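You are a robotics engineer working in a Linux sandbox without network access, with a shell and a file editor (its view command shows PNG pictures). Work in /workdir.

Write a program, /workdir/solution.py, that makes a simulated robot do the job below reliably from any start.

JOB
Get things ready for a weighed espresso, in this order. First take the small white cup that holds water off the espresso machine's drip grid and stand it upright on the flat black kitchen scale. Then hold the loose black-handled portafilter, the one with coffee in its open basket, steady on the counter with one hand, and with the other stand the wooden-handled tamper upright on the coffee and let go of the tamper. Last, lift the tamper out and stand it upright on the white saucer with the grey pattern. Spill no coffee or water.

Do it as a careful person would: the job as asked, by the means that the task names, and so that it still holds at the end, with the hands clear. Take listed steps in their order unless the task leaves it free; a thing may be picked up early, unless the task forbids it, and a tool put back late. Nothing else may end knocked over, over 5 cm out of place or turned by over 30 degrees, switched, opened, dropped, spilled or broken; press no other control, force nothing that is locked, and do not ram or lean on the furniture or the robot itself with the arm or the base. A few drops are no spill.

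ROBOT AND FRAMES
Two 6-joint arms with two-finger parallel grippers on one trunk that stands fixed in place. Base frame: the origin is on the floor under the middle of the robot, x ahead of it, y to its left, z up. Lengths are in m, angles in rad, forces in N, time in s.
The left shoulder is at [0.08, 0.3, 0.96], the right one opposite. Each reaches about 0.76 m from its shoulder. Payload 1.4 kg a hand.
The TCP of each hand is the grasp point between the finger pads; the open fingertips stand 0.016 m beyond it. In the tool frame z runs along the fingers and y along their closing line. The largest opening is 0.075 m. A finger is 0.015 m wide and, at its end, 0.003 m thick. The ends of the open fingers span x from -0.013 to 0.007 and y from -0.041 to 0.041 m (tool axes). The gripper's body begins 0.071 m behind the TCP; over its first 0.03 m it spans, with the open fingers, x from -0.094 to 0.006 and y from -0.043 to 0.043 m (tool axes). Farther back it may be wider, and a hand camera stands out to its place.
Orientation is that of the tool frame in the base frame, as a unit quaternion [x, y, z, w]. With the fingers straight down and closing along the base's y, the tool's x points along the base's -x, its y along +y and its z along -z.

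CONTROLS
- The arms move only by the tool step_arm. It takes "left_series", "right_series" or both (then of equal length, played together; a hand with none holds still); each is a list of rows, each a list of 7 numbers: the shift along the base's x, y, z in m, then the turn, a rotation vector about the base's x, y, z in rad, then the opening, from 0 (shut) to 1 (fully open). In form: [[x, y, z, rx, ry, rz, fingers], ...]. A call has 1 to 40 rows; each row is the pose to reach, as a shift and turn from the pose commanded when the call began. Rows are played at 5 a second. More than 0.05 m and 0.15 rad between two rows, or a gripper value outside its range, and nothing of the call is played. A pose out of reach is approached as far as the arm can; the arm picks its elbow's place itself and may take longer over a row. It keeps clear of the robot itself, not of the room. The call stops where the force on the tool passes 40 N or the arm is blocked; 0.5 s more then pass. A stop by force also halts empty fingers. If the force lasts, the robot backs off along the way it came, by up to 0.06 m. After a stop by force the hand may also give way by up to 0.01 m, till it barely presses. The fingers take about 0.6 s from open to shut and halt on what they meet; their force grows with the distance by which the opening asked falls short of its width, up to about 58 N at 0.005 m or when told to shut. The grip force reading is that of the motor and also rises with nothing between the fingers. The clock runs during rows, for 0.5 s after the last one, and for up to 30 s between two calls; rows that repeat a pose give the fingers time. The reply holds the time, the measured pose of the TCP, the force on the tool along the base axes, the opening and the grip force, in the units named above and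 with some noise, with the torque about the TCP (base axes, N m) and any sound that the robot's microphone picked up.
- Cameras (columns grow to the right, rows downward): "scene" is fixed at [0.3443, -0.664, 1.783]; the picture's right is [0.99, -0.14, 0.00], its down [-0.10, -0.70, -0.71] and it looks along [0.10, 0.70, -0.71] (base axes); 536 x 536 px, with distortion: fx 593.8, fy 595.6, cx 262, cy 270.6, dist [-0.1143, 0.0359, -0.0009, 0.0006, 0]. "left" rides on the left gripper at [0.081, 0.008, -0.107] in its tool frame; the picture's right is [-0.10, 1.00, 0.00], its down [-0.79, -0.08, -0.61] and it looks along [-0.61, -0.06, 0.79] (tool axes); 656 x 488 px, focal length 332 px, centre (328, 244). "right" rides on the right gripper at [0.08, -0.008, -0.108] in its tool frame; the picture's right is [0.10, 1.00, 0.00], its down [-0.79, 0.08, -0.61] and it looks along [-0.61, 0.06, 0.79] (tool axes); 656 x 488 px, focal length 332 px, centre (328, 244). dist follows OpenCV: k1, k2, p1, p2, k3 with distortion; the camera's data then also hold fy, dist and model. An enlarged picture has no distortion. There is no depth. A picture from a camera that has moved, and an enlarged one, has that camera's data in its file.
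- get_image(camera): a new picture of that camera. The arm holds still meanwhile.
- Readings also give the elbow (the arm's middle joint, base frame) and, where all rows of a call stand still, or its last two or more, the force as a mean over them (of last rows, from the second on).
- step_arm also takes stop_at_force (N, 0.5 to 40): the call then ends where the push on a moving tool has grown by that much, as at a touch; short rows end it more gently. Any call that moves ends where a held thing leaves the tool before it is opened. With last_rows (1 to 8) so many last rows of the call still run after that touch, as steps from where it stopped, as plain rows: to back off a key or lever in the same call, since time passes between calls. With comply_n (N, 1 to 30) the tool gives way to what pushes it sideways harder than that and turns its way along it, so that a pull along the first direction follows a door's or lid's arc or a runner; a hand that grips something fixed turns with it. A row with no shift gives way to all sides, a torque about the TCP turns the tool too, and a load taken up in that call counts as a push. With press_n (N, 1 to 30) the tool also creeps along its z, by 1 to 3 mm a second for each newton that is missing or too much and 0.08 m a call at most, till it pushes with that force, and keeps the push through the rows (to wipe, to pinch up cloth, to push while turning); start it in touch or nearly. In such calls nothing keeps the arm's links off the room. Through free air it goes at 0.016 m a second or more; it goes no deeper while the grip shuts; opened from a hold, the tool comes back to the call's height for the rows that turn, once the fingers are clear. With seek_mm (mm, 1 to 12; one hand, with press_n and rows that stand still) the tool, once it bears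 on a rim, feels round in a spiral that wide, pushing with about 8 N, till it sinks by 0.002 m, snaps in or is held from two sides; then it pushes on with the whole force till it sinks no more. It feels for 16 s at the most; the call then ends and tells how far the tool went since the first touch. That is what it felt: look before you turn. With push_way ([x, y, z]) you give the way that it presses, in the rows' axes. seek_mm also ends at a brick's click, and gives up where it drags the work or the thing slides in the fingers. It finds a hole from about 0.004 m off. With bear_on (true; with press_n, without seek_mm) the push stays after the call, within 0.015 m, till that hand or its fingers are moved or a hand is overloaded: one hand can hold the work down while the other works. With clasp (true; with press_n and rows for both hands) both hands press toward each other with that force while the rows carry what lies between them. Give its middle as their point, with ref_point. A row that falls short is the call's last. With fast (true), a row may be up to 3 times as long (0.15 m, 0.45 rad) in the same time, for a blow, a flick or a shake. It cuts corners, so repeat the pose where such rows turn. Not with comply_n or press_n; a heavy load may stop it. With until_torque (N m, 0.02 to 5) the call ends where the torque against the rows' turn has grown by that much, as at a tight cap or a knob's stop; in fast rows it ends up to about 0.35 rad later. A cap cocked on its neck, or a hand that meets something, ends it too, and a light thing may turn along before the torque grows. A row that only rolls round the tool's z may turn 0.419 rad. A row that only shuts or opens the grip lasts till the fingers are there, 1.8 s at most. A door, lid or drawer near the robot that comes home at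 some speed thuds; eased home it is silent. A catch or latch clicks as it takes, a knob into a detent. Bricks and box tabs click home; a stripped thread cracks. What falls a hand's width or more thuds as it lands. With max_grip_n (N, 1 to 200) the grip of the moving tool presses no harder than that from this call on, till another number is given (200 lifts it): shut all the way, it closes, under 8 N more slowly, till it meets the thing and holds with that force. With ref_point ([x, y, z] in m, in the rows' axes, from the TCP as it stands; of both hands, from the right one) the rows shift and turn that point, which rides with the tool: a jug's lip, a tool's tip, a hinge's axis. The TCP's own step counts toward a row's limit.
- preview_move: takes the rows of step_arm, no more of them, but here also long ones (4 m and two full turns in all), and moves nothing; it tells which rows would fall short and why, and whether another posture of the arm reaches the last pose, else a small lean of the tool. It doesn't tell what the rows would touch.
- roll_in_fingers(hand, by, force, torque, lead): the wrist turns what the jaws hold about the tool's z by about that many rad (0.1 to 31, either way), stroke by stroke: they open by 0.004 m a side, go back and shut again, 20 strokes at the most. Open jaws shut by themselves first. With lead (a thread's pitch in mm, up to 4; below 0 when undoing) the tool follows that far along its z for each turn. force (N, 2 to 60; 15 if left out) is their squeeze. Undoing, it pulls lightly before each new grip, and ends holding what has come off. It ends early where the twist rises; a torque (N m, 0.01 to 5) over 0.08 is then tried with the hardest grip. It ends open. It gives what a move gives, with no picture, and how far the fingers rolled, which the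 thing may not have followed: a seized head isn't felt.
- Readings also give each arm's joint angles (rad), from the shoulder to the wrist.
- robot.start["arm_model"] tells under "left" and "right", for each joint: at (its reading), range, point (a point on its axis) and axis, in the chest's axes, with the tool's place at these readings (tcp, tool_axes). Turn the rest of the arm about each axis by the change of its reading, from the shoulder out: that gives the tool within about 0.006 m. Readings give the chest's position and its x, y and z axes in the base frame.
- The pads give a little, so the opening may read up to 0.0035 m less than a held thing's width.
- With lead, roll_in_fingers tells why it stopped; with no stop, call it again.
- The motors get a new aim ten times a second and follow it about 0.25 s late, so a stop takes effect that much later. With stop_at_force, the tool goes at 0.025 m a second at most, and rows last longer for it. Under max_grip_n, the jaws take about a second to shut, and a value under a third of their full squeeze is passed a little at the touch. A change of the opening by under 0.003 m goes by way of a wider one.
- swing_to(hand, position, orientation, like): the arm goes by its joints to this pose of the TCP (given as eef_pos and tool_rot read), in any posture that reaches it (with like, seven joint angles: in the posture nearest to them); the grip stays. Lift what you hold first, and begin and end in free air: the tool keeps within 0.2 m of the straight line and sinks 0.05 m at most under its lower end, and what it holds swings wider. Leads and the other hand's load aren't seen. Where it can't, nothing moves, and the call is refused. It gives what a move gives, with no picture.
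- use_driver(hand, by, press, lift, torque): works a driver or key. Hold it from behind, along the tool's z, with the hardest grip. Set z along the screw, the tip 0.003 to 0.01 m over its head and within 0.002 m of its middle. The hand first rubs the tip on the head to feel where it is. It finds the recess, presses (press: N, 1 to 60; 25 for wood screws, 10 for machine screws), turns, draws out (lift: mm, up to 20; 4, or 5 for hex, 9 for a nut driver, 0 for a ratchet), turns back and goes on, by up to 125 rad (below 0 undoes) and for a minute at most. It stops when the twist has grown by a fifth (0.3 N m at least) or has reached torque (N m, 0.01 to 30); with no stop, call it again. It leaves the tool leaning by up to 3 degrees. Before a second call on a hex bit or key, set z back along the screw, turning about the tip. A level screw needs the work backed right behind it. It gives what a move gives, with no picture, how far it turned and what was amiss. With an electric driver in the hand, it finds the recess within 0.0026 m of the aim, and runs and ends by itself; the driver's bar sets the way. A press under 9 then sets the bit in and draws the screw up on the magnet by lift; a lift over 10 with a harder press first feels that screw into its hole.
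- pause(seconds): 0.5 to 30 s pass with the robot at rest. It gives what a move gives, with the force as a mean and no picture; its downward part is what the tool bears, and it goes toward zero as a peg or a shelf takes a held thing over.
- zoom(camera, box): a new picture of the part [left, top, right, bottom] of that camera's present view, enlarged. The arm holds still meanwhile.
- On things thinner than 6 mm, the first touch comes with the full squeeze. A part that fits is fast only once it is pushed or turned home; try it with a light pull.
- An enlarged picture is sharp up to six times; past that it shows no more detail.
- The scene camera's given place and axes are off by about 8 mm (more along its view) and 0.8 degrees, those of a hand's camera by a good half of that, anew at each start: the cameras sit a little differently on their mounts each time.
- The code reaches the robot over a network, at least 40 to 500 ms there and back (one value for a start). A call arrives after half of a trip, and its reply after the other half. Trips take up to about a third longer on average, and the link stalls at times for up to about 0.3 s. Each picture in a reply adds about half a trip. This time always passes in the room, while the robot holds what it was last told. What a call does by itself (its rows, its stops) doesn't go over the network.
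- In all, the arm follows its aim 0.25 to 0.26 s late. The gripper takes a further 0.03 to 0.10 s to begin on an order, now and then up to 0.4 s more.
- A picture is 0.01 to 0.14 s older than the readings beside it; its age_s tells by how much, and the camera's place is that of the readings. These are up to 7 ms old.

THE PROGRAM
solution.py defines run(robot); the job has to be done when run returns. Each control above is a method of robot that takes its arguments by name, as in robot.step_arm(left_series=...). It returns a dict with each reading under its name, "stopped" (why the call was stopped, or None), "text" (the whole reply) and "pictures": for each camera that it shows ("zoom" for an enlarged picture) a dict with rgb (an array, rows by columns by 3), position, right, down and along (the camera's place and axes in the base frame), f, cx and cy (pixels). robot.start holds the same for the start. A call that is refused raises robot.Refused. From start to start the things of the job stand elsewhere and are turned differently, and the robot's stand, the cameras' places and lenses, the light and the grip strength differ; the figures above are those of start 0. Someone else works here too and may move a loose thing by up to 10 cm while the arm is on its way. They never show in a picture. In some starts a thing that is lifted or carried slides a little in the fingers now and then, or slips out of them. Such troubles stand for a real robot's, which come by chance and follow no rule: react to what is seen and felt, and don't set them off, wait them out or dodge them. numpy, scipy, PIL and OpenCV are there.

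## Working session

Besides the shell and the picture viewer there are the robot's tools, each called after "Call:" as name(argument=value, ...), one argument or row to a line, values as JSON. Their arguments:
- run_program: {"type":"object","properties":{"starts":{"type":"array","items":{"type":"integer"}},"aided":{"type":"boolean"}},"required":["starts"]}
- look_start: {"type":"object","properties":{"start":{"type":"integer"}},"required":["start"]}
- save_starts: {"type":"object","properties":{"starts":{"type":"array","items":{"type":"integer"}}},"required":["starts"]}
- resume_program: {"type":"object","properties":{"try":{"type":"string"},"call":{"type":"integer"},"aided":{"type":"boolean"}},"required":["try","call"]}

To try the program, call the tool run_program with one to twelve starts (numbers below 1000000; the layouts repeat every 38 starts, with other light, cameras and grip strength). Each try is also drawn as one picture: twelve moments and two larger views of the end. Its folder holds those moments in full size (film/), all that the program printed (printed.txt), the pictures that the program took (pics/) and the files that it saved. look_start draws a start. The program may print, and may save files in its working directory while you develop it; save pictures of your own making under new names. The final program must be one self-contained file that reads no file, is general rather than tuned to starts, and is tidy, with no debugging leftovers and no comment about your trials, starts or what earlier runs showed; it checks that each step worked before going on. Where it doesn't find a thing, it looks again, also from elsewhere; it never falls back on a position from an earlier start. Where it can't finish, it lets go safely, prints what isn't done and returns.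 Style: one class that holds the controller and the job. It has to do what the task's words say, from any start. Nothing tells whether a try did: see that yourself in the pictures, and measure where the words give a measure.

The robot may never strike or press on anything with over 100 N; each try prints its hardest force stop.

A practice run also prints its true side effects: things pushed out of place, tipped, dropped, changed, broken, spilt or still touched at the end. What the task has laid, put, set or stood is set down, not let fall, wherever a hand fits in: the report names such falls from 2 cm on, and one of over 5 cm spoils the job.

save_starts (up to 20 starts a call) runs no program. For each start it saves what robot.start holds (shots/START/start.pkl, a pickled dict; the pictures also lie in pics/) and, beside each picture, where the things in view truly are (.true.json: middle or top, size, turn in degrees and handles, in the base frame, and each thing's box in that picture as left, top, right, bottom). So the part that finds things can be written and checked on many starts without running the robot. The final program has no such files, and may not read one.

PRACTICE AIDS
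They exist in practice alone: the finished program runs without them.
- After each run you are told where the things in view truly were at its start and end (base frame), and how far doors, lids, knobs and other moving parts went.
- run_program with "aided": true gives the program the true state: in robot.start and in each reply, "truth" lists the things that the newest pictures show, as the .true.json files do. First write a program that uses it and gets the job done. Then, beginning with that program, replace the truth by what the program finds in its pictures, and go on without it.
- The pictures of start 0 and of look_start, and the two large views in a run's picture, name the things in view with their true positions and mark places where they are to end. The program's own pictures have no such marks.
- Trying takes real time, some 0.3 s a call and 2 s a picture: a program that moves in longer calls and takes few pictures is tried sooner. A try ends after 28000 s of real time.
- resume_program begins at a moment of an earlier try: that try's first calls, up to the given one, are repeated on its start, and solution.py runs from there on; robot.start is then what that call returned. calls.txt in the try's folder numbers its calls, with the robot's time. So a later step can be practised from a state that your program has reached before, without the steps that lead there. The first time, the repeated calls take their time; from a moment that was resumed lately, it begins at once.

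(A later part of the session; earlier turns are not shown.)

```bash
cd /workdir; cat dev/see.py dev/things.py
```

```text
from geo import *
from types import SimpleNamespace
import cv2

# Models of things, and laying them on pictures

DARK, WOOD, WHITE = range(3)
BLURS = 7, 3, 1


def bar(tone, *knots):
    """Edge probes (place, axis, radius, tone) on both sides of a tube through knots (x, y, z, radius in mm)."""
    knots, rows = np.array(knots) / 1000, []
    for a, b in zip(knots, knots[1:]):
        count = int(np.clip(norm(b[:3] - a[:3]) / .006, 1, 12))
        for t in (np.arange(count) + .5) / count:
            at = a + (b - a) * t
            rows += [[*at[:3], *(way * unit(b[:3] - a[:3])), at[3], tone] for way in (1, -1)]
    return np.array(rows)


def hoop(tone, centre, radius, half=(0, 0), count=24):
    """Edge probes round a level circle or rounded rectangle (mm)."""
    half = vec(*half, 0)
    far = heading(np.arange(count) * 2 * np.pi / count) * (half + radius) * 1.42
    core = np.clip(far, -half, half)
    out = unit(far - core)
    return np.c_[(centre + core + out * radius) / 1000, np.cross(Z, out), np.zeros(count), np.full(count, tone)]


def probe_edges(probes, eye):
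    out = unit(np.cross(probes[:, 3:6], eye - probes[:, :3]))
    return probes[:, :3] + out * probes[:, 6:7], out


def turned(profile, creases=(), origin=(0, 0, 0), lean=(0, 0, 0)):
    """A turned body: its profile (radius and height in mm), the knots that show as creases, and its axis."""
    corners = np.rint(np.array(profile) * 4 + (0, 300)).astype(np.int32)
    return SimpleNamespace(knots=np.array(profile) / 1000, creases=creases, origin=vec(*origin) / 1000, axes=turn(lean),
                           section=cv2.fillPoly(np.zeros((700, 320), np.uint8), [corners], 1))


def inside(body, points):
    points = (points - body.origin) @ body.axes * 4000
    height, radius = np.clip(points[..., 2] + 300.5, 0, 699), np.minimum(norm(points[..., :2]) + .5, 319)
    return body.section[height.astype(int), radius.astype(int)]


def turned_edges(body, eye, step):
    """Points on the outline and the creases of a turned body, and their outward directions."""
    eye, sides = (eye - body.origin) @ body.axes, np.diff(body.knots, axis=0)
    normals = unit(sides[:, ::-1] * (1, -1))

    def ring(radius, z, angle):
        return vec(radius * np.cos(angle + bearing(eye)), radius * np.sin(angle + bearing(eye)), z)

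    points, outs = [], []
    for i, (knot, side, normal) in enumerate(zip(body.knots, sides, normals)):
        graze = (normal @ knot - normal[1] * eye[2]) / (normal[0] * norm(eye[:2]) + 1e-12)
        if abs(graze) < 1 and normal[0] > 0:
            count = round(norm(side) / step)
            along = knot + side * ((np.arange(count) + .5) / count)[:, None]
            for angle in np.arccos(graze), -np.arccos(graze):
                points.append(ring(*along.T, angle))
                outs.append(np.tile(ring(*normal, angle), (count, 1)))
        if i and knot[0]:
            angle = np.linspace(0, 2 * np.pi, int(2 * np.pi * knot[0] / step), endpoint=False)
            at, before, after = ring(*knot, angle), ring(*normals[i - 1], angle), ring(*normal, angle)
            to_eye = unit(eye - at)
            lit = (before * to_eye).sum(1), (after * to_eye).sum(1)
            keep = (lit[0] * lit[1] < 0) & (normals[i - 1] @ side < 0) | (np.minimum(*lit) > .15) & (i in body.creases)
            points.append(at[keep])
            outs.append(unit(np.cross(ring(1, 0, angle + np.pi / 2), to_eye))[keep])
    return body.origin + np.concatenate(points) @ body.axes.T, np.concatenate(outs) @ body.axes.T


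def outline(model, eye, step):
    """The edges of a thing that an eye sees, in the thing's frame."""
    parts = [probe_edges(model.lines, eye)] + [turned_edges(body, eye, step) for body in model.bodies]
    points, outs = map(np.concatenate, zip(*parts))
    rays = points[:, None] + unit(eye - points)[:, None] * np.r_[.002:.07:.0015, .07:.2:.004][:, None]
    seen = np.ones(len(points), bool)
    for body in model.bodies:
        seen &= ~(inside(body, rays + outs[:, None] * 5e-4).any(1) & inside(body, rays - outs[:, None] * 5e-4).any(1))
    return points[seen], outs[seen]


def project(view, points):
    d = (points - view.eye) @ view.axes.T
    xy = d[..., :2] / np.maximum(d[..., 2:], 1e-3)
    if view.dist.any():
        r2 = np.minimum((xy * xy).sum(-1, keepdims=True), 1.5)
        k1, k2, p1, p2, k3 = view.dist
        xy = xy * (1 + r2 * (k1 + r2 * (k2 + r2 * k3)) + 2 * (xy @ (p2, p1))[..., None]) + r2 * (p2, p1)
    return xy * view.focus + view.centre


def sample(image, pixels):
    """The picture's values at an array of places between its pixels."""
    flat = pixels.reshape(-1, 2).astype(np.float32)
    rows = np.resize(flat, (len(flat) // 1024 + 1, 1024, 2))
    values = cv2.remap(image, rows, None, cv2.INTER_LINEAR, borderMode=cv2.BORDER_CONSTANT)
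    return values.reshape(-1, *image.shape[2:])[:len(flat)].reshape(*pixels.shape[:-1], *image.shape[2:])


def make_view(picture):
    """A picture with its camera, the mask of what is free to be seen, and how dark, wooden and white it is."""
    image = cv2.GaussianBlur(picture['rgb'].astype(np.float32), (0, 0), .7)
    log = np.log(image + 8)
    light, warm = log.mean(2), log[..., 0] - log[..., 2]
    free = np.pad(np.ones((light.shape[0] - 6, light.shape[1] - 6), np.float32), 3)
    return SimpleNamespace(eye=np.array(picture['position'], float), image=image, free=free, maps=[],
                           rgb=picture['rgb'],
                           axes=np.array([picture[k] for k in ('right', 'down', 'along')], float),
                           focus=vec(picture['f'], picture.get('fy', picture['f'])),
                           centre=vec(picture['cx'], picture['cy']) - .5, dist=np.array(picture.get('dist', [0.] * 5)),
                           tones=[-light * .7, warm * 2, light * .7 - warm * 2])


def contrast(view, probes, places, gap):
    """How well the colours on both sides of a thing's edges agree with it, at each place (x, y, z, yaw)."""
    rot = np.swapaxes(turn(places[:, 3:] * Z), 1, 2)
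    points = places[:, None, :3] + probes[:, :3] @ rot
    out = unit(np.cross(probes[:, 3:6] @ rot, view.eye - points))
    radius = probes[:, 6:7]
    inner = project(view, points + out * np.where(radius > 0, np.maximum(radius - gap, 0), -gap))
    outer = project(view, points + out * (radius + gap))
    total = 0
    for tone, image in enumerate(view.tones):
        mine = probes[:, 7] == tone
        if mine.any():
            a, b = inner[:, mine], outer[:, mine]
            seen = sample(view.free, a) * sample(view.free, b) > .99
            total = total + (seen * np.clip((sample(image, a) - sample(image, b)) / .4, -1, 1)).sum(1)
    return total / len(probes)


def search(view, probes, centre, span, gap, rng, keep=3):
    """The likeliest few places (x, y, z, yaw) of a thing within span of centre."""
    grain = vec(gap, gap, gap, gap / norm(probes[:, :2]).max())
    count = int(np.clip(np.prod(np.maximum(span[:3] / gap * 2, 1)), 1500, 16000))
    places = centre + rng.uniform(-1, 1, (count, 4)) * span
    places[0] = centre
    for parents, children, scatter in (80, 50, 1.5), (30, 50, .8), (12, 60, .4), (keep, 0, 0):
        parts = np.array_split(places, len(places) // 2000 + 1)
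        scores = np.concatenate([contrast(view, probes, part, gap) for part in parts])
        order = np.argsort(-scores)[:2500]
        places, scores, best = places[order], scores[order], []
        while len(places) and len(best) < parents:
            best.append((places[0], scores[0]))
            far = norm(places[:, :3] - places[0, :3]) > gap * (1.5 if children else 6)
            places, scores = places[far], scores[far]
        if not children:
            return best
        steps = rng.normal(0, scatter, (len(best), children, 4)) * grain * (np.arange(children) > 0)[:, None]
        places = np.array([place for place, _ in best])[:, None] + steps
        places[:, children // 2:, 3] = centre[3] + rng.uniform(-1, 1, (len(best), children - children // 2)) * span[3]
        places = np.clip(places.reshape(-1, 4), centre - span, centre + span)


def edge_strength(slope):
    """One figure for a step in colour; a change of hue counts more than one of brightness."""
    return np.sqrt(slope.mean(-1) ** 2 + 4 * slope.var(-1))


def edge_maps(view):
    """For three widths of blur and eight directions: how clearly an edge runs near each pixel."""
    if not view.maps:
        image = cv2.GaussianBlur(view.image, (0, 0), .8)
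        dx, dy = (cv2.Sobel(image, -1, *way) / (48 + .4 * image.mean(2, keepdims=True)) for way in ((1, 0), (0, 1)))
        xx, yy, both = edge_strength(dx) ** 2, edge_strength(dy) ** 2, edge_strength(dx + dy) ** 2
        clarity = 1 - .04 / (xx + yy + .04)
        maps = [((c * c * xx + s * s * yy + c * s * (both - xx - yy)) / (xx + yy + 1e-9)) ** 4 * clarity
                for c, s, _ in heading(np.arange(8) * np.pi / 8).astype(np.float32)]
        for blur in BLURS:
            disc = cv2.getStructuringElement(cv2.MORPH_ELLIPSE, (2 * blur + 1,) * 2)
            wide = [cv2.GaussianBlur(cv2.dilate(layer, disc), (0, 0), blur / 2) for layer in maps]
            wide = [layer - .4 * cv2.blur(layer, (41, 41)) for layer in wide]
            view.maps.append(np.where(view.free > 0, wide, np.float32(.25)))
    return view.maps


def linearise(view, points, outs, centre):
    """The pixels of edge points, their normals, their weights, and how a small shift and turn moves them across."""
    pixels = project(view, points)
    across = unit(project(view, points + 1e-4 * outs) - pixels)
    ways = [*np.eye(3), *(np.cross(axis, points - centre) for axis in np.eye(3))]
    slopes = np.stack([((project(view, points + 1e-5 * way) - pixels) * across).sum(1) / 1e-5 for way in ways], 1)
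    weights = (abs(across @ across.T) > .92).sum(1) ** -.5
    return pixels, across, weights / weights.sum(), slopes


def align(view, points, outs, centre, cov, rng, keep=3):
    """The best few shifts and turns about a centre, within about cov, that lay edge points on the picture's edges."""
    some = rng.permutation(len(points))[:120]
    points = points[some]
    _, across, weights, slopes = linearise(view, points, outs[some], centre)
    kinds, stiffness = np.rint(bearing(across) * 8 / np.pi).astype(int) % 8, np.linalg.inv(cov)
    trials = rng.multivariate_normal(np.zeros(6), cov, 3000) * rng.uniform(.3, 1.6, (3000, 1))
    for maps, blur, parents in zip(edge_maps(view), BLURS, (40, 16, keep)):
        near = np.linalg.inv(stiffness + slopes.T * weights @ slopes * 6 / blur ** 2)
        for _ in range(2):
            pixels = project(view, points + trials[:, None, :3] + np.cross(trials[:, None, 3:], points - centre))
            u, v = np.moveaxis(np.clip(pixels + .5, 0, np.array(maps.shape[:0:-1]) - 1).astype(int), -1, 0)
            order = np.argsort(.004 * (trials @ stiffness * trials).sum(1) - maps[kinds, v, u] @ weights)
            trials, best = trials[order[:600]], []
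            while len(trials) and len(best) < parents:
                best.append(trials[0])
                trials = trials[((trials - trials[0]) @ slopes.T) ** 2 @ weights > max(blur, 2) ** 2 / 2]
            steps = rng.multivariate_normal(np.zeros(6), near, (len(best), 30)) * (np.arange(30) > 0)[:, None]
            trials = (np.array(best)[:, None] + steps).reshape(-1, 6)
    return best


def fit(view, edges, place, rot, spread):
    """Lays a model exactly on the edges near it. Its quality is the share of its points that come to lie on one.

    edges(place, rot) gives these points, their outward directions and the share of them that is in sight."""
    moved = np.zeros(6)
    for _ in range(3):
        points, outs, share = edges(place, rot)
        if len(points) < 15:
            return None
        pixels, across, weights, slopes = linearise(view, points, outs, place)
        line = pixels[:, None] + np.arange(-5, 6)[:, None] * across[:, None]
        along = across[:, None, ::-1] * (1, -1)
        colour = sum(sample(view.image, line + k * along) for k in (-2.4, -1.2, 0, 1.2, 2.4)) / 5
        strength = edge_strength((colour[:, :-2] - colour[:, 2:]) / (12 + .1 * colour[:, 1:-1].mean(-1, keepdims=True)))
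        peaks = (strength[:, 1:-1] >= strength[:, :-2]) & (strength[:, 1:-1] > strength[:, 2:])
        rows = np.arange(len(points))
        at = (np.sqrt(strength[:, 1:-1]) * peaks * np.exp(-np.arange(-3, 4) ** 2 / 12)).argmax(1)
        a, b, c = (strength[rows, at + k] for k in range(3))
        offsets = at - 3 + np.clip(.5 * (a - c) / np.minimum(a - 2 * b + c, -1e-6), -.5, .5)
        trust, step = peaks[rows, at] * b ** 2 / (b ** 2 + .06), np.zeros(6)
        slack = .7 + .00025 * view.focus[0] / norm(points - view.eye)
        for _ in range(5):
            weighed = slopes.T * trust / (slack ** 2 + (offsets - slopes @ step) ** 2) / 5
            step = np.linalg.solve(weighed @ slopes + np.diag(spread ** -2.), weighed @ offsets - moved / spread ** 2)
        moved, place, rot = moved + step, place + step[:3], turn(step[3:]) @ rot
    good = (trust > .3) & (abs(offsets - slopes @ step) < slack)
    return SimpleNamespace(place=place, rot=rot, quality=good @ weights, share=share,
                           cov=np.linalg.inv(weighed @ slopes + np.diag(vec(.1, .1, .1, 1, 1, 1) ** -2)),
                           dbg=(pixels + across * (slopes @ step)[:, None], good, offsets - slopes @ step, points, across))
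from see import *

# The things of the job and of the room: profiles and edge probes in mm, solids in m

COUNTER, COUNTER_FRONT = .905, -.47
TOPPLED = 'toppled tamper'
NO_PROBES = np.zeros((0, 8))


def thing(**facts):
    """A model of a thing, in its own frame.

    solids are kept clear of; probes show its colours, bodies and lines its edges, and handle which way it is turned.
    haunt is its part of the room (middle and half sizes) and height its own over the counter. A search tries turns of
    up to swing, compares colours a gap apart and leaves twist to the fit. It takes that many witnesses among the views,
    each showing that share of the edges, with a credit for those that never show. rest is how level and high it stands.
    It is gripped at the height grip, with that point at seat in the tool's frame or up to slack farther out; the
    fingers then stand within width and squeeze with force. It is lifted by lift (back and up)."""
    usual = dict(bodies=(), lines=NO_PROBES, handle=NO_PROBES, haunt=(-.3, -.05, .18, .5), height=0, swing=0, gap=.005,
                 twist=.04, witnesses=1, share=.4, credit=0, rest=(.001, .005, .005), slack=0)
    return SimpleNamespace(**{**usual, **facts})


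def post(tone, *knots):
    """Edge probes on both sides of an upright turned body with these radii and heights."""
    return bar(tone, *[(0, 0, z, r) for r, z in knots])


CUP = [(0, 0), (14, 0), (14.9, 4), (18.8, 8), (24.2, 15), (27.4, 24), (30, 35), (31.3, 51), (30.5, 52.9), (28.3, 52.3),
       (27, 30), (15, 8), (0, 6)]
EAR = bar(WHITE, *[(x, 0, z, 4.4) for x, z in [(30, 19.3), (34, 20.7), (38, 22.8), (41, 25.2), (43.5, 28.3),
                                               (45.5, 31.5), (46.8, 35), (47.4, 39.5), (46, 43.4), (43, 45.7),
                                               (38.5, 46.2), (33.5, 45)]])
TAMPER = [(0, 0), (28.5, 0), (28.5, 5.5), (12.5, 17), (12, 20), (10.3, 30), (11.2, 40), (12.5, 48.3), (14.9, 55.5),
          (18.9, 62), (20.8, 67), (20.9, 72), (20.3, 77), (17.1, 81.6), (12.7, 83.8), (8, 85.4), (0, 86)]
BASKET = [(0, -32.5), (23.8, -31.5), (29.6, -25.4), (33.8, -18.2), (33.8, -3.5), (35, -1.2), (33.7, 0), (31.4, 0),
          (28.9, -.5), (28.9, -12), (0, -12)]
HANDLE = [(0, -62.4), (10, -62.4), (13.3, 21.6), (15.7, 24.2), (15.6, 55.2), (12.5, 59.2), (0, 60.2)]
COFFEE = hoop(DARK, (0, 0, 0), 28)
STEM = bar(DARK, (60, 0, -28.6, 10.6), (170, 0, -53.8, 15.6))
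HEAD = [(0, -60), (43, -60), (43, 15), (53, 15), (53, 65), (51, 67), (0, 67)]
LEVER = [(0, -28.5), (6.2, -28.5), (10, 20), (7, 24), (0, 25)]
SAUCER = hoop(WHITE, (0, 0, 15.5), 59.5, count=120)
SCALE = hoop(DARK, (0, 0, 16), 20, (90, 65), 120)
TRAY = bar(DARK, *[(-83, y, 101, 0) for y in range(-120, 541, 110)])[1::2]

# The machine's frame lies on the counter under the group head that holds the locked portafilter.
MACHINE = [block((-.085, -.23, 0), (.12, .545, .095)), block((.09, -.23, 0), (.5, .545, .45)),
           rod((0, 0, .235), (-.171, .03, .197), .016), rod((-.036, -.19, .282), (-.053, -.195, .125), .006),
           rod((0, .165, .195), (.02, .165, .35), .01), rod((0, 0, .17), (0, 0, .25), .04),
           rod((0, 0, .245), (0, 0, .405), .055), rod((0, .322, .245), (0, .322, .405), .055),
           rod((0, 0, .405), (-.092, .049, .415), .012), rod((0, .322, .405), (-.092, .371, .415), .012)]
ROOM = [(centre, axes, half + .008 * (Z if radius else X + Y), radius and radius + .008)
        for centre, axes, half, radius in MACHINE]
ROOM += [block((-.195, -.01, 0), (-.05, .13, .018)), block((-.185, -.01, 0), (-.08, .07, .034)),
         block((-.235, -.9, 0), (.3, -.45, .115)), block((-.48, .62, 0), (.1, 1, .04))]

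THINGS = {
    'machine': thing(
        solids=MACHINE, lines=TRAY,
        bodies=[turned(HANDLE, (), (-110.8, 19.5, 210.5), 102.8 * DEG * heading(260 * DEG)),
                *[turned(HEAD, (3,), (0, y, 325)) for y in (0, 322)],
                *[turned(LEVER, (), (-68.9, y + 36.6, 412), 85 * DEG * heading(242 * DEG)) for y in (0, 322)]],
        probes=np.concatenate([bar(DARK, (-52, 9, 224, 10), (-165, 29, 198, 15)), TRAY[::3],
                               *[bar(WOOD, (-45, y + 24, 410, 6.5), (-88, y + 47, 414, 10)) for y in (0, 322)],
                               *[hoop(DARK, (0, y, 366), 56, count=12) for y in (0, 322)]]),
        haunt=(.8, -.15, .12, .7), swing=.06, gap=.008, twist=.02, share=.1, credit=.15, rest=(.002, .003, .003)),
    'scale': thing(
        solids=[block((-.11, -.085, 0), (.11, .085, .018))], lines=SCALE, probes=SCALE,
        haunt=(-.3, .1, .15, .45), swing=.5, gap=.01),
    'saucer': thing(solids=[rod((0, 0, 0), (0, 0, .016), .06)], lines=SAUCER, probes=SAUCER[::3]),
    'tamper': thing(
        solids=[rod((0, 0, 0), (0, 0, .012), .0285), rod((0, 0, 0), (0, 0, .086), .021)], bodies=[turned(TAMPER, (2,))],
        probes=np.r_[post(WOOD, (11, 22), (11.5, 44), (20, 66), (20.5, 79)), hoop(WOOD, (0, 0, 75), 20, count=8)],
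        grip=.07, seat=vec(-.004, 0, -.002), width=(.033, .046), force=200, weight=3.6, lift=(0, .035)),
    TOPPLED: thing(
        solids=[rod((.07, 0, .029), (.058, 0, .028), .0285), rod((.07, 0, .029), (-.016, 0, .019), .021)],
        bodies=[turned(TAMPER, (2,), (69.5, 0, 28.9), -96.7 * DEG * Y)],
        probes=np.r_[bar(WOOD, (48, 0, 26, 11), (26, 0, 24, 11.5), (4, 0, 21, 20), (-9, 0, 20, 20)),
                     hoop(WOOD, (2, 0, 21), 18, count=12)[3:10]],
        swing=np.pi, twist=.1, witnesses=2, rest=(.003, .01, .04), width=(.033, .046), force=12),
    'portafilter': thing(
        solids=[rod((0, 0, -.068), (0, 0, 0), .04), rod((.04, 0, -.024), (.178, 0, -.055), .016)],
        bodies=[turned(BASKET, (8,)), turned(HANDLE, (), (117, 0, -41.8), 102.8 * DEG * Y)],
        probes=np.r_[COFFEE, STEM], handle=STEM,
        height=.068, swing=np.pi, share=.25, credit=.12, rest=(.003, .01, .04),
        seat=vec(-.002, 0, .003), width=(.015, .032), force=200, weight=4.5, lift=(0, .011)),
    'cup': thing(
        solids=[rod((0, 0, 0), (0, 0, .053), .032), rod((.042, 0, .02), (.042, 0, .052), .01)],
        bodies=[turned(CUP)], lines=EAR, handle=EAR,
        probes=np.r_[EAR, post(WHITE, (26, 20), (30, 35), (31, 51)), hoop(WHITE, (0, 0, 52), 31, count=12)],
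        haunt=(-.015, .2, .05, .26), height=.1, swing=np.pi, gap=.004, twist=.25, witnesses=2,
        grip=.032, seat=vec(-.001, 0, .002), slack=.005, width=(.05, .066), force=30, weight=1.5, lift=(.015, .018)),
}
```

```bash
cd /workdir; cat dev/core.py
```

```text
from things import *
from functools import partial
from itertools import combinations, product
from scipy.sparse.csgraph import dijkstra

# The cameras, how far each joint's reading may be off, and the outline of a finger in the tool's frame

CAMERAS = ('scene', 'left', 'right')
OFFSET_SPREAD = np.array([.018, .018, .018, .055, .055, .055])
FINGER = np.array([(6.5, 23.2, -52.7), (6.5, 21.7, -48), (6.5, 15.7, -33.6), (6.5, 11.5, -23.6), (6.5, 7.7, -14.9),
                   (6.5, 5.6, -5.2), (6.5, 4, 5), (6.5, 2, 14.8), (3, 0, 14.7), (-4.4, 0, 13.3), (-8.9, 0, 8.7),
                   (-16, 0, .9), (-25.3, 0, -13.1), (-33.5, 0, -26.1)]) / 1000


def droops(load):
    """Whether the load is the portafilter, held so far from its basket that this needs the counter under it."""
    return bool(load) and load[0] == 'portafilter' and norm(load[1][:8].mean(0)) > .076


class Trouble(Exception):
    """A step didn't work."""


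class Core:
    def __init__(self, robot):
        self.robot, self.read = robot, dict(robot.start)
        self.troubles = Trouble, robot.Refused, ValueError, np.linalg.LinAlgError
        self.rng = np.random.default_rng(0)
        self.opening = dict.fromkeys(SIDE, 1.)
        self.lag = {hand: np.zeros(6) for hand in SIDE}
        self.held, self.weight = dict.fromkeys(SIDE), dict.fromkeys(SIDE, 0)
        self.trail = []  # the poses from which the portafilter has been taken
        self.origin = None  # the tool's pose at the last grip
        names = [*CAMERAS, *THINGS, 'left joints', 'right joints']
        self.slot = {name: slice(6 * i, 6 * i + 6) for i, name in enumerate(names)}
        self.belief, self.cov = {}, np.zeros((6 * len(self.slot),) * 2)
        self.offsets, self.mount = {hand: np.zeros(6) for hand in SIDE}, {}
        self.restart('scene', np.zeros(3), np.eye(3), vec(.009, .009, .009, .014, .014, .014))
        for hand in SIDE:
            self.restart(hand, np.zeros(3), np.eye(3), vec(.005, .005, .005, .01, .01, .01))
            spread = np.zeros((len(self.cov), 6))
            spread[self.slot[hand + ' joints']] = np.diag(OFFSET_SPREAD)
            spread[self.slot[hand]][:3] = -jacobian(hand, inverse(hand, *self.reading(hand))[0])[:3] * OFFSET_SPREAD
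            self.cov += spread @ spread.T
            view, (tcp, rot) = make_view(robot.start['pictures'][hand]), self.reading(hand)
            eye, axes = (view.eye - tcp) @ rot, view.axes @ rot
            self.mount[hand] = SimpleNamespace(eye=eye, axes=axes, shift=np.zeros(3), quality=0)
            self.view(hand, robot.start['pictures'][hand])

    # What is known, in one Kalman filter: each thing's pose, each camera's error and each joint reading's offset

    def restart(self, name, place, rot, spread):
        at = self.slot[name]
        self.belief[name], self.cov[at], self.cov[:, at] = (place, rot), 0, 0
        self.cov[at, at] = np.diag(spread ** 2)

    def reading(self, hand):
        return np.array(self.read[hand + '_eef_pos']), Rotation.from_quat(self.read[hand + '_tool_rot']).as_matrix()

    def width(self, hand):
        return self.read[hand + '_gripper_width']

    def corrected(self, camera, place, rot):
        """Where a hand's tool or the scene camera truly is when it is said to be at a pose."""
        shift, error = self.belief[camera]
        if camera in SIDE:
            places, rots, _ = forward(camera, inverse(camera, place, rot)[0] + np.outer((0, 1), self.offsets[camera]))
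            place, rot = place + places[1] - places[0], rots[1]
        return place + shift, error @ rot

    def pose(self, name):
        """The place and axes of a hand's tool or of a thing."""
        return self.corrected(name, *self.reading(name)) if name in SIDE else self.belief[name]

    def attached(self, camera, said, point):
        """How a pose at a point depends on the state, if it is fixed to a tool or camera said to be at a pose."""
        slopes, lever = np.zeros((6, len(self.cov))), np.eye(6)
        lever[:3, 3:] = -np.cross(np.eye(3), point - said[0])
        slopes[:, self.slot[camera]] = lever
        if camera in SIDE:
            q = inverse(camera, *said)[0] + self.offsets[camera]
            slopes[:, self.slot[camera + ' joints']] = lever @ jacobian(camera, q)
        return slopes

    def sensitivity(self, view, name):
        """How the pose at which a view shows a thing depends on the state."""
        return np.eye(len(self.cov))[self.slot[name]] - self.attached(view.camera, view.said, self.pose(name)[0])

    def learn(self, view, name, found):
        """Takes in the pose at which a view shows a thing."""
        place, rot = self.pose(name)
        ray = found.place - view.eye
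        noise = found.cov + np.diag(vec(.0003, .0003, .0003, .02, .02, .02) ** 2)
        noise[:3, :3] += np.outer(ray, ray) * .008 ** 2 + np.eye(3) * (ray @ ray) * .003 ** 2
        slopes = self.sensitivity(view, name)
        gain = self.cov @ slopes.T @ np.linalg.inv(slopes @ self.cov @ slopes.T + noise)
        steps = gain @ np.r_[found.place - place, rotvec(found.rot @ rot.T)]
        for key, (place, rot) in self.belief.items():
            step = steps[self.slot[key]]
            self.belief[key] = place + step[:3], turn(step[3:]) @ rot
        self.offsets = {hand: self.offsets[hand] + steps[self.slot[hand + ' joints']] for hand in SIDE}
        self.cov -= gain @ slopes @ self.cov
        self.cov = (self.cov + self.cov.T) / 2
        self.correct(view)

    # Seeing

    def view(self, camera, picture=None):
        """A camera's present view, from where it is believed to be and with its own hand masked out."""
        view = make_view(picture or self.robot.get_image(camera=camera)['pictures'][camera])
        view.camera, view.said, view.mounting = camera, (view.eye, np.eye(3)), (np.zeros(3), view.axes)
        if camera in SIDE:
            mount, eye, rot = self.mount[camera], view.eye, view.axes.T @ self.mount[camera].axes
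            view.eye, view.axes = mount.eye + mount.shift, mount.axes
            if mount.quality < .8 and self.opening[camera] == 1:
                self.calibrate(view)
            finger = np.r_[FINGER, [(-.05, 0, -.06), (.0065, .026, -.072)]] + Y * self.width(camera) / 2
            palm = np.array([(.007, .07, -.062), (.007, -.07, -.062), (-.03, -.07, -.1), (-.03, .07, -.1)])
            for part in finger, finger * (1, -1, 1), palm:
                cv2.fillPoly(view.free, [np.rint(project(view, part)).astype(np.int32)], 0)
            view.free = cv2.erode(view.free, np.ones((9, 9)))
            view.said, view.mounting = (eye - rot @ mount.eye, rot), (view.eye, view.axes)
        self.correct(view)
        return view

    def correct(self, view):
        place, rot = self.corrected(view.camera, *view.said)
        view.eye, view.axes = place + rot @ view.mounting[0], view.mounting[1] @ rot.T

    def calibrate(self, view):
        """Finds how a hand's camera sits on its mount, from the outline of the open fingers."""
        mount = self.mount[view.camera]
        line = FINGER + Y * self.width(view.camera) / 2
        points = (line[:-1, None] + np.diff(line, axis=0)[:, None] * np.arange(.125, 1, .25)[:, None]).reshape(-1, 3)
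        outs = unit(np.cross(points - mount.eye, np.repeat(np.diff(line, axis=0), 4, 0)))
        points, outs = np.r_[points, points * (1, -1, 1)], np.r_[outs, outs * (1, -1, 1)]
        view.eye, fixed = mount.eye, vec(.005, .005, .005, 1e-5, 1e-5, 1e-5)
        for step in align(view, points, outs, np.zeros(3), np.diag(fixed ** 2), self.rng):
            found = fit(view, lambda place, rot: (points + place, outs, 1), step[:3], np.eye(3), fixed)
            if found.quality > mount.quality:
                mount.shift, mount.quality = -found.place, found.quality
        view.eye = mount.eye + mount.shift

    def hidden(self, view, points, name):
        """Which points of a thing the arms or other things hide."""
        way = view.eye - points
        length, way = norm(way), unit(way)
        rays = points[:, None] + way[:, None] * np.minimum(np.geomspace(.006, .6, 32), length[:, None] - .02)[..., None]
        solids = [self.counter(), *self.solids([name], False)]
        hidden = np.any([(distance(solid, rays) < 0).any(1) for solid in solids], 0)
        for hand in set(SIDE) - {view.camera}:
            centres, radii = self.body(hand)
            along = np.clip(((centres - points[:, None]) * way[:, None]).sum(-1), 0, length[:, None])
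            hidden |= (norm(points[:, None] + way[:, None] * along[..., None] - centres) < radii).any(1)
        return hidden

    def edges(self, view, name, place, rot):
        """The points of a thing's edges that a view would show, their outward directions and their share of all."""
        step = max(.4 * THINGS[name].gap, 2 * norm(view.eye - place) / view.focus[0])
        points, outs = outline(THINGS[name], (view.eye - place) @ rot, step)
        points, outs = place + points @ rot.T, outs @ rot.T
        seen = (sample(view.free, project(view, points)) > .99) & ~self.hidden(view, points, name)
        return points[seen], outs[seen], seen.mean()

    def match(self, view, name, place, rot, cov):
        """The best fit of a thing's model near a pose, or None. Its merit falls with its distance from that pose."""
        edges, matches = partial(self.edges, view, name), []
        points, outs, share = edges(place, rot)
        for step in align(view, points, outs, place, cov, self.rng) if len(points) > 15 else []:
            found = fit(view, edges, place + step[:3], turn(step[3:]) @ rot, 2 * np.sqrt(np.diag(cov)))
            if found and found.share > .6 * share:
                step = np.r_[found.place - place, rotvec(found.rot @ rot.T)]
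                found.quality += THINGS[name].credit
                found.merit = found.quality - .008 * step @ np.linalg.solve(cov + found.cov, step)
                matches.append(found)
        best = max(matches, key=lambda found: found.merit, default=None)
        self.note(view, name, matches, best)
        return best

    def detect(self, view, name, centre, span):
        """The best match of a thing's colours and edges within span of centre (x, y, z, yaw), or None."""
        model, best = THINGS[name], None
        gap = model.gap * np.clip(norm(centre[:3] - view.eye) / .4, .6, 1)
        slopes = self.attached(view.camera, view.said, view.eye)[3:5]
        tilt = np.sqrt(np.diag(slopes @ self.cov @ slopes.T).max()) + .01
        for place, score in search(view, model.probes, centre, span, gap, self.rng):
            ray = place[:3] - view.eye
            cov = np.diag(vec(.005, .005, .005, tilt, tilt, model.twist) ** 2)
            cov[:3, :3] += np.outer(ray, ray) * min(.05, norm(span[:3]) / norm(ray) / 2) ** 2 * (view.camera in SIDE)
            found = score > .2 and self.match(view, name, place[:3], turn(place[3] * Z), cov)
            if found and found.quality > .75 - .05 * model.witnesses and score > .25 * found.share > .08:
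                found.merit += .4 * score
                best = max(best or found, found, key=lambda found: found.merit)
                if found.merit > 1.1:
                    break
        return best

    def note(self, *a):
        pass

    def look(self, view, name, about=False):
        """Looks for a thing where it should be, and if asked round about. Tells whether it was found."""
        self.correct(view)
        model, (place, rot), held = THINGS[name], self.pose(name), name in self.held.values()
        slopes = self.sensitivity(view, name)
        cov = slopes @ self.cov @ slopes.T + np.diag(vec(.002, .002, .002, .015, .015, .03) ** 2)
        sight = self.edges(view, name, place, rot)[2] / model.share
        if sight < (.3 if np.trace(cov[:3, :3]) < .008 ** 2 else 1):
            return False
        found = self.match(view, name, place, rot, cov * 1.5)
        if not found or found.quality < .8:
            if sight < 1:
                return False
            loose = vec(.008, .008, .008, .15, .15, .15) if held else vec(.01, .01, .003, .02, .02, model.twist * 2)
            wider = self.match(view, name, place, rot, cov * 1.5 + np.diag(loose ** 2))
            if wider and (not found or wider.quality > found.quality + .08):
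                found = wider
        if about and (not found or found.quality < .7):
            span = np.r_[3 * np.sqrt(np.diag(cov))[:3] + (.1, .1, 0), model.swing]
            found = self.detect(view, name, np.r_[place, bearing(rot[:, 0])], span) or found
        if not found or found.quality < .62:
            return False
        miss = np.r_[found.place - place, rotvec(found.rot @ rot.T)]
        if miss @ np.linalg.solve(cov + found.cov, miss) > 16:
            if found.quality < .7 or name == 'machine' and view.camera in SIDE:
                return False
            self.log('   MOVED', name, miss)
            self.doubt(name, *2 * miss * (1 if held else vec(1, 1, 0, 0, 0, 1)))
        self.learn(view, name, found)
        return True

    def find(self, views, name, matches):
        """Searches views for a thing in the part of the room where it belongs, adding to matches till enough agree."""
        model, agreeing = THINGS[name], []
        x, y, dx, dy = model.haunt
        centre = vec(x, y, model.height) + (COUNTER * Z if name == 'machine' else self.pose('machine')[0])
        for view in views:
            self.correct(view)
            found = self.detect(view, name, np.r_[centre, 0], vec(dx, dy, .02 * (view.camera in SIDE), model.swing))
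            self.log('find', name, view.camera, found and ('%.2f q%.2f v%.2f' % (found.merit, found.quality, found.share), found.place))
            level = found and (view.camera not in SIDE or abs(found.place[2] - centre[2]) < .03)
            if level and found.share > 1.2 * model.share:
                found.view = view
                matches.append(found)
                groups = [[other for other in matches if norm(other.place - match.place) < .045] for match in matches]
                agreeing = max(groups, key=lambda group: sum(match.merit for match in group))
                if sum(match.merit for match in agreeing) > 1.1 * model.witnesses:
                    break
        if len(agreeing) < model.witnesses:
            return False
        found = max(agreeing, key=lambda match: match.merit)
        self.put(name, np.r_[found.place[:2], COUNTER + model.height], found.rot, .1)
        self.learn(found.view, name, found)
        for view in views:
            if view is not found.view and name != 'machine':
                self.look(view, name)
        return True

    def doubt(self, name, *spread):
        """Makes an estimate less certain, by three shifts and three turns."""
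        self.cov[self.slot[name], self.slot[name]] += np.diag(np.square(spread))

    def put(self, name, place, rot, spread):
        """Starts the estimate of a standing thing afresh."""
        self.restart(name, place, turn(bearing(rot[:, 0]) * Z), vec(spread, spread, *THINGS[name].rest, spread * 10))

    # Reach and room

    def joints(self, hand, place, rot):
        """The joint readings that bring the tool to a pose, and the reach to spare."""
        shift, error = self.belief[hand]
        return inverse(hand, place - shift, error.T @ rot, self.offsets[hand])

    def body(self, hand):
        return balls(hand, inverse(hand, *self.pose(hand))[0], self.width(hand))

    def spheres(self, hand):
        """An arm as solids, with a margin."""
        return [(centre, None, None, radius + .011) for centre, radius in zip(*self.body(hand))]

    def solids(self, skip=(), room=True):
        """The solids of the known things and, if asked, of the robot's trunk and the rest of the room."""
        solids = [solid for name in THINGS if name in self.belief and name not in skip
                  for solid in posed(THINGS[name].solids, *self.pose(name))]
        if room:
            solids += [block((-.15, -.42, .8), (.13, .42, .91)), rod((-.1, 0, .9), (-.1, 0, 2), .03)]
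            solids += posed(ROOM, *self.pose('machine')) if 'machine' in self.belief else []
        return solids

    def load(self, hand):
        """The name of what a hand holds and points on its skin in the tool's frame, or None."""
        name, (tcp, rot) = self.held[hand], self.pose(hand)
        return name and (name, (skin(posed(THINGS[name].solids, *self.pose(name))) - tcp) @ rot)

    def clearance(self, hand, places, rots, load=None, skip=(), more=(), width=None, alone=False):
        """The least gap that the arm and its load keep at each pose.

        The end of the arm's reach counts as a wall. The fingers and the load may come close to the counter."""
        spare = self.joints(hand, places, rots)[1]
        reached = spare > -.012
        places, rots = places[reached], rots[reached]
        centres, radii = balls(hand, inverse(hand, places, rots)[0], self.width(hand) if width is None else width)
        low = np.where(np.arange(len(radii)) < FINGERS, .012, 0)
        if load:
            name, points = load
            centres = np.concatenate([centres, places[:, None] + points @ np.swapaxes(rots, 1, 2)], 1)
            radii, low = np.r_[radii, np.zeros(len(points))], np.r_[low, np.full(len(points), .014)]
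            skip = [*skip, name]
        heights = distance(self.counter(), centres) - radii
        heights += low + heights.clip(0) * (radii == 0)
        gaps = np.minimum(spare[reached], heights.min(1, initial=1))
        if droops(load):
            gaps = np.minimum(gaps, centres[:, -len(points):, 0].min(1) - self.front() + .025)
        solids = self.solids(skip) + list(more) + ([] if alone else self.spheres(OTHER[hand]))
        box = centres.min((0, 1), initial=9), centres.max((0, 1), initial=-9)
        for solid in solids:
            size = solid[3] + (0 if solid[2] is None else norm(solid[2]))
            if norm(solid[0] - np.clip(solid[0], *box)) < size + .1:
                gaps = np.minimum(gaps, (distance(solid, centres) - radii).min(1))
        spare[reached] = gaps
        return spare

    def front(self):
        return self.pose('machine')[0][0] + COUNTER_FRONT if 'machine' in self.belief else .25

    def counter(self):
        return block((self.front(), -3, .3), (2, 3, COUNTER))

    def route(self, hand, start, goal, load, **options):
        """A chain of poses that leads clear of everything from start to goal, or None.

        A net of poses grows from both ends till it holds a way that is short and roomy. With a load it is also low, so
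        that a fall would do little harm."""
        nodes, costs = tuple(map(np.array, zip(start, goal))), np.full((2, 2), np.inf)
        clearance = partial(self.clearance, hand, load=load, **options)
        ends, floor = clearance(*nodes), nodes[0][:, 2].min()
        rise = 0 if droops(load) else .6 if load else 1

        def add(poses):
            nonlocal nodes, costs
            nodes = tuple(map(np.concatenate, zip(nodes, poses)))
            costs = np.pad(costs, (0, len(poses[0])), constant_values=np.inf)
            return np.arange(len(costs) - len(poses[0]), len(costs))

        def link(a, b):
            lengths = stride(among(nodes, a), among(nodes, b))
            counts = (lengths / .012).astype(int) + 2
            edge, firsts = np.repeat(np.arange(len(a)), counts), np.cumsum(counts) - counts
            fractions = (np.arange(len(edge)) - firsts[edge] + .5) / counts[edge]
            poses = between(among(nodes, a[edge]), among(nodes, b[edge]), fractions)
            gaps = clearance(*poses)
            due = np.minimum(ends[0] + .1 * stride(start, poses), ends[1] + .1 * stride(goal, poses)).clip(max=.015)
            toll = 1 + 6 * np.clip(1 - gaps / .035, 0, 1) ** 2 + (np.maximum(due - gaps, 0) / .001) ** 2
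            toll += 12 * np.maximum(poses[0][:, 2] - floor, 0) * bool(load)
            toll[gaps < np.minimum(due, .009) - .004] = np.inf
            costs[a, b] = costs[b, a] = lengths * np.add.reduceat(toll, firsts) / counts + .02

        if ends[1] < -.006:
            return None
        link(np.array([0]), np.array([1]))
        for rounds in range(16):
            total = dijkstra(costs, indices=(0, 1))
            if total[0, 1] < (1.5 + .7 * rounds) * stride(start, goal) + .05:
                break
            places, rots = between(start, goal, self.rng.uniform(0, 1, 80))
            wide = self.rng.uniform(.2, 1.4, (80, 1))
            places += self.rng.normal((-.03, 0, .05), (.1, .08, .07), (80, 3)) * wide * (1, 1, rise)
            yaws, pitches = self.rng.normal(0, .5, (80, 1)) * wide, self.rng.normal(0, .4, (80, 1)) * wide * (not load)
            rots = turn(Z * yaws) @ turn(rots[..., 1] * pitches) @ rots
            apart = stride(among((places, rots), np.s_[:, None]), nodes) + np.isinf(total[np.arange(80) % 2])
            parts = np.minimum(self.rng.uniform(.03, .12, 80) / apart.min(1), 1)
            fresh = between(among(nodes, apart.argmin(1)), (places, rots), parts)
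            fresh = among(fresh, clearance(*fresh) > min(.008, *ends))
            apart = stride(among(fresh, np.s_[:, None]), nodes)
            near = np.concatenate([np.argsort(apart + np.isinf(side))[:, :2] for side in total], 1)
            pairs = [(a, b) for a, row, lengths in zip(add(fresh), near, apart) for b in row if lengths[b] < .25]
            if pairs:
                link(*np.unique(pairs, axis=0).T)
        for shortened in False, True:
            total, before = dijkstra(costs, indices=1, return_predecessors=True)
            if np.isinf(total[0]):
                return None
            chain = [0]
            while chain[-1] != 1:
                chain.append(before[chain[-1]])
            if shortened or len(chain) == 2:
                return [among(nodes, i) for i in chain]
            places, rots = among(nodes, chain[1:-1])
            for part in (.5, 1) if load else ():
                chain += [*add((places + part * (floor - places[:, 2:]) * Z, rots))]
            link(*np.array(list(combinations(chain, 2))).T)

    # Moving

    def send(self, hand, rows, **options):
        """One call of step_arm; what the hand carries goes along, and both grow less certain."""
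        joints, said, (tcp, rot) = np.array(self.read[hand + '_joint angles']), self.reading(hand), self.pose(hand)
        reply = self.robot.step_arm(**{hand + '_series': np.asarray(rows, float).tolist()}, **options)
        self.read.update(reply)
        if reply['stopped']:
            self.lag[hand], self.weight[hand] = np.zeros(6), 0
        at, drift = self.slot[hand], vec(.002, .002, .003, .006, .006, .006) ** 2
        travel = min(2, abs(self.read[hand + '_joint angles'] - joints).sum())
        noise = np.zeros((len(self.cov), 6))
        noise[at] = np.diag(drift * travel) ** .5
        if self.held[hand]:
            load, (place, axes) = self.slot[self.held[hand]], self.pose(self.held[hand])
            change = self.pose(hand)[1] @ rot.T
            self.belief[self.held[hand]] = self.pose(hand)[0] + change @ (place - tcp), change @ axes
            slopes = np.eye(len(self.cov))
            after = self.attached(hand, self.reading(hand), self.pose(self.held[hand])[0])
            slopes[load] = np.kron(np.eye(2), change) @ (slopes[load] - self.attached(hand, said, place)) + after
            self.cov, noise[load] = slopes @ self.cov @ slopes.T, after @ noise
            self.doubt(self.held[hand], .001, .001, .001, .015, .015, .015)
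        self.cov += noise @ noise.T
        return reply['stopped']

    def follow(self, hand, chain, pace, bear=True):
        """Plays a chain of poses, each joint led by its play and by its sag under the load that the hand is to bear."""
        marks = np.cumsum([0] + [stride(a, b) + 1e-9 for a, b in zip(chain, chain[1:])])
        count = int(marks[-1] / pace * 1.25) + 1
        speed = np.minimum(np.minimum(np.arange(count) + 1, count - np.arange(count)), max(1, min(4, count / 5)))
        ways = np.cumsum(speed) / speed.sum() * marks[-1]
        legs = np.clip(np.searchsorted(marks, ways) - 1, 0, len(chain) - 2)
        fractions = (ways - marks[legs]) / np.diff(marks)[legs]
        poses = [between(chain[i], chain[i + 1], [fraction]) for i, fraction in zip(legs, fractions)]
        q = inverse(hand, *self.reading(hand))[0]
        targets = eased(np.r_[[q], self.joints(hand, *map(np.concatenate, zip(*poses)))[0]])
        weight = THINGS[self.held[hand]].weight if self.held[hand] and bear else 0
        for part in np.array_split(targets, len(targets) // 34 + 1):
            tcp, rot, _ = forward(hand, q + self.lag[hand] + sag(hand, q, self.weight[hand]))
            rows = []
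            for target in [*part] + [part[-1]] * (1 + int(abs(weight - self.weight[hand]) / .9)):
                going = abs(target - q) > .0008
                self.lag[hand] = np.where(going, np.sign(target - q) * PLAY, self.lag[hand])
                q = np.where(going, target, q)
                self.weight[hand] += np.clip(weight - self.weight[hand], -.9, .9)
                place, axes, _ = forward(hand, q + self.lag[hand] + sag(hand, q, self.weight[hand]))
                rows.append([*(place - tcp), *rotvec(axes @ rot.T), self.opening[hand]])
            if self.send(hand, rows):
                raise Trouble(f'the {hand} arm was {self.read["stopped"]}')

    def move(self, hand, place, rot=None, pace=.008, within=.003):
        """Goes straight to a pose and takes up what the soft joints leave."""
        goal = place, self.pose(hand)[1] if rot is None else rot
        for tries in range(4):
            tcp, rot = self.pose(hand)
            if stride((place + (tcp - place) * (1, 1, .6), rot), goal) < within * (1 + tries / 3):
                break
            self.follow(hand, [(tcp, rot), goal], pace)

    def way(self, hand, goal):
        chain = self.route(hand, self.pose(hand), goal, self.load(hand))
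        if not chain:
            raise Trouble(f'the {hand} arm finds no clear way')
        return chain

    def travel(self, hand, place, rot):
        if stride(self.pose(hand), (place, rot)) > .015:
            self.follow(hand, self.way(hand, (place, rot)), .022)

    def fingers(self, hand, width, force=200):
        """Opens or shuts a hand; a gentle grip takes longer."""
        self.opening[hand] = width / OPENING
        self.send(hand, [[0] * 6 + [self.opening[hand]]] * (6 if force < 200 else 2), max_grip_n=force)

    def park(self, hand, outward=.5, pitch=60 * DEG):
        """Draws a hand up and back, clear of the counter and looking at it."""
        yaw = outward * SIDE[hand]
        self.travel(hand, shoulder(hand) + .17 * Z + .25 * heading(yaw), aim(yaw, pitch))
```

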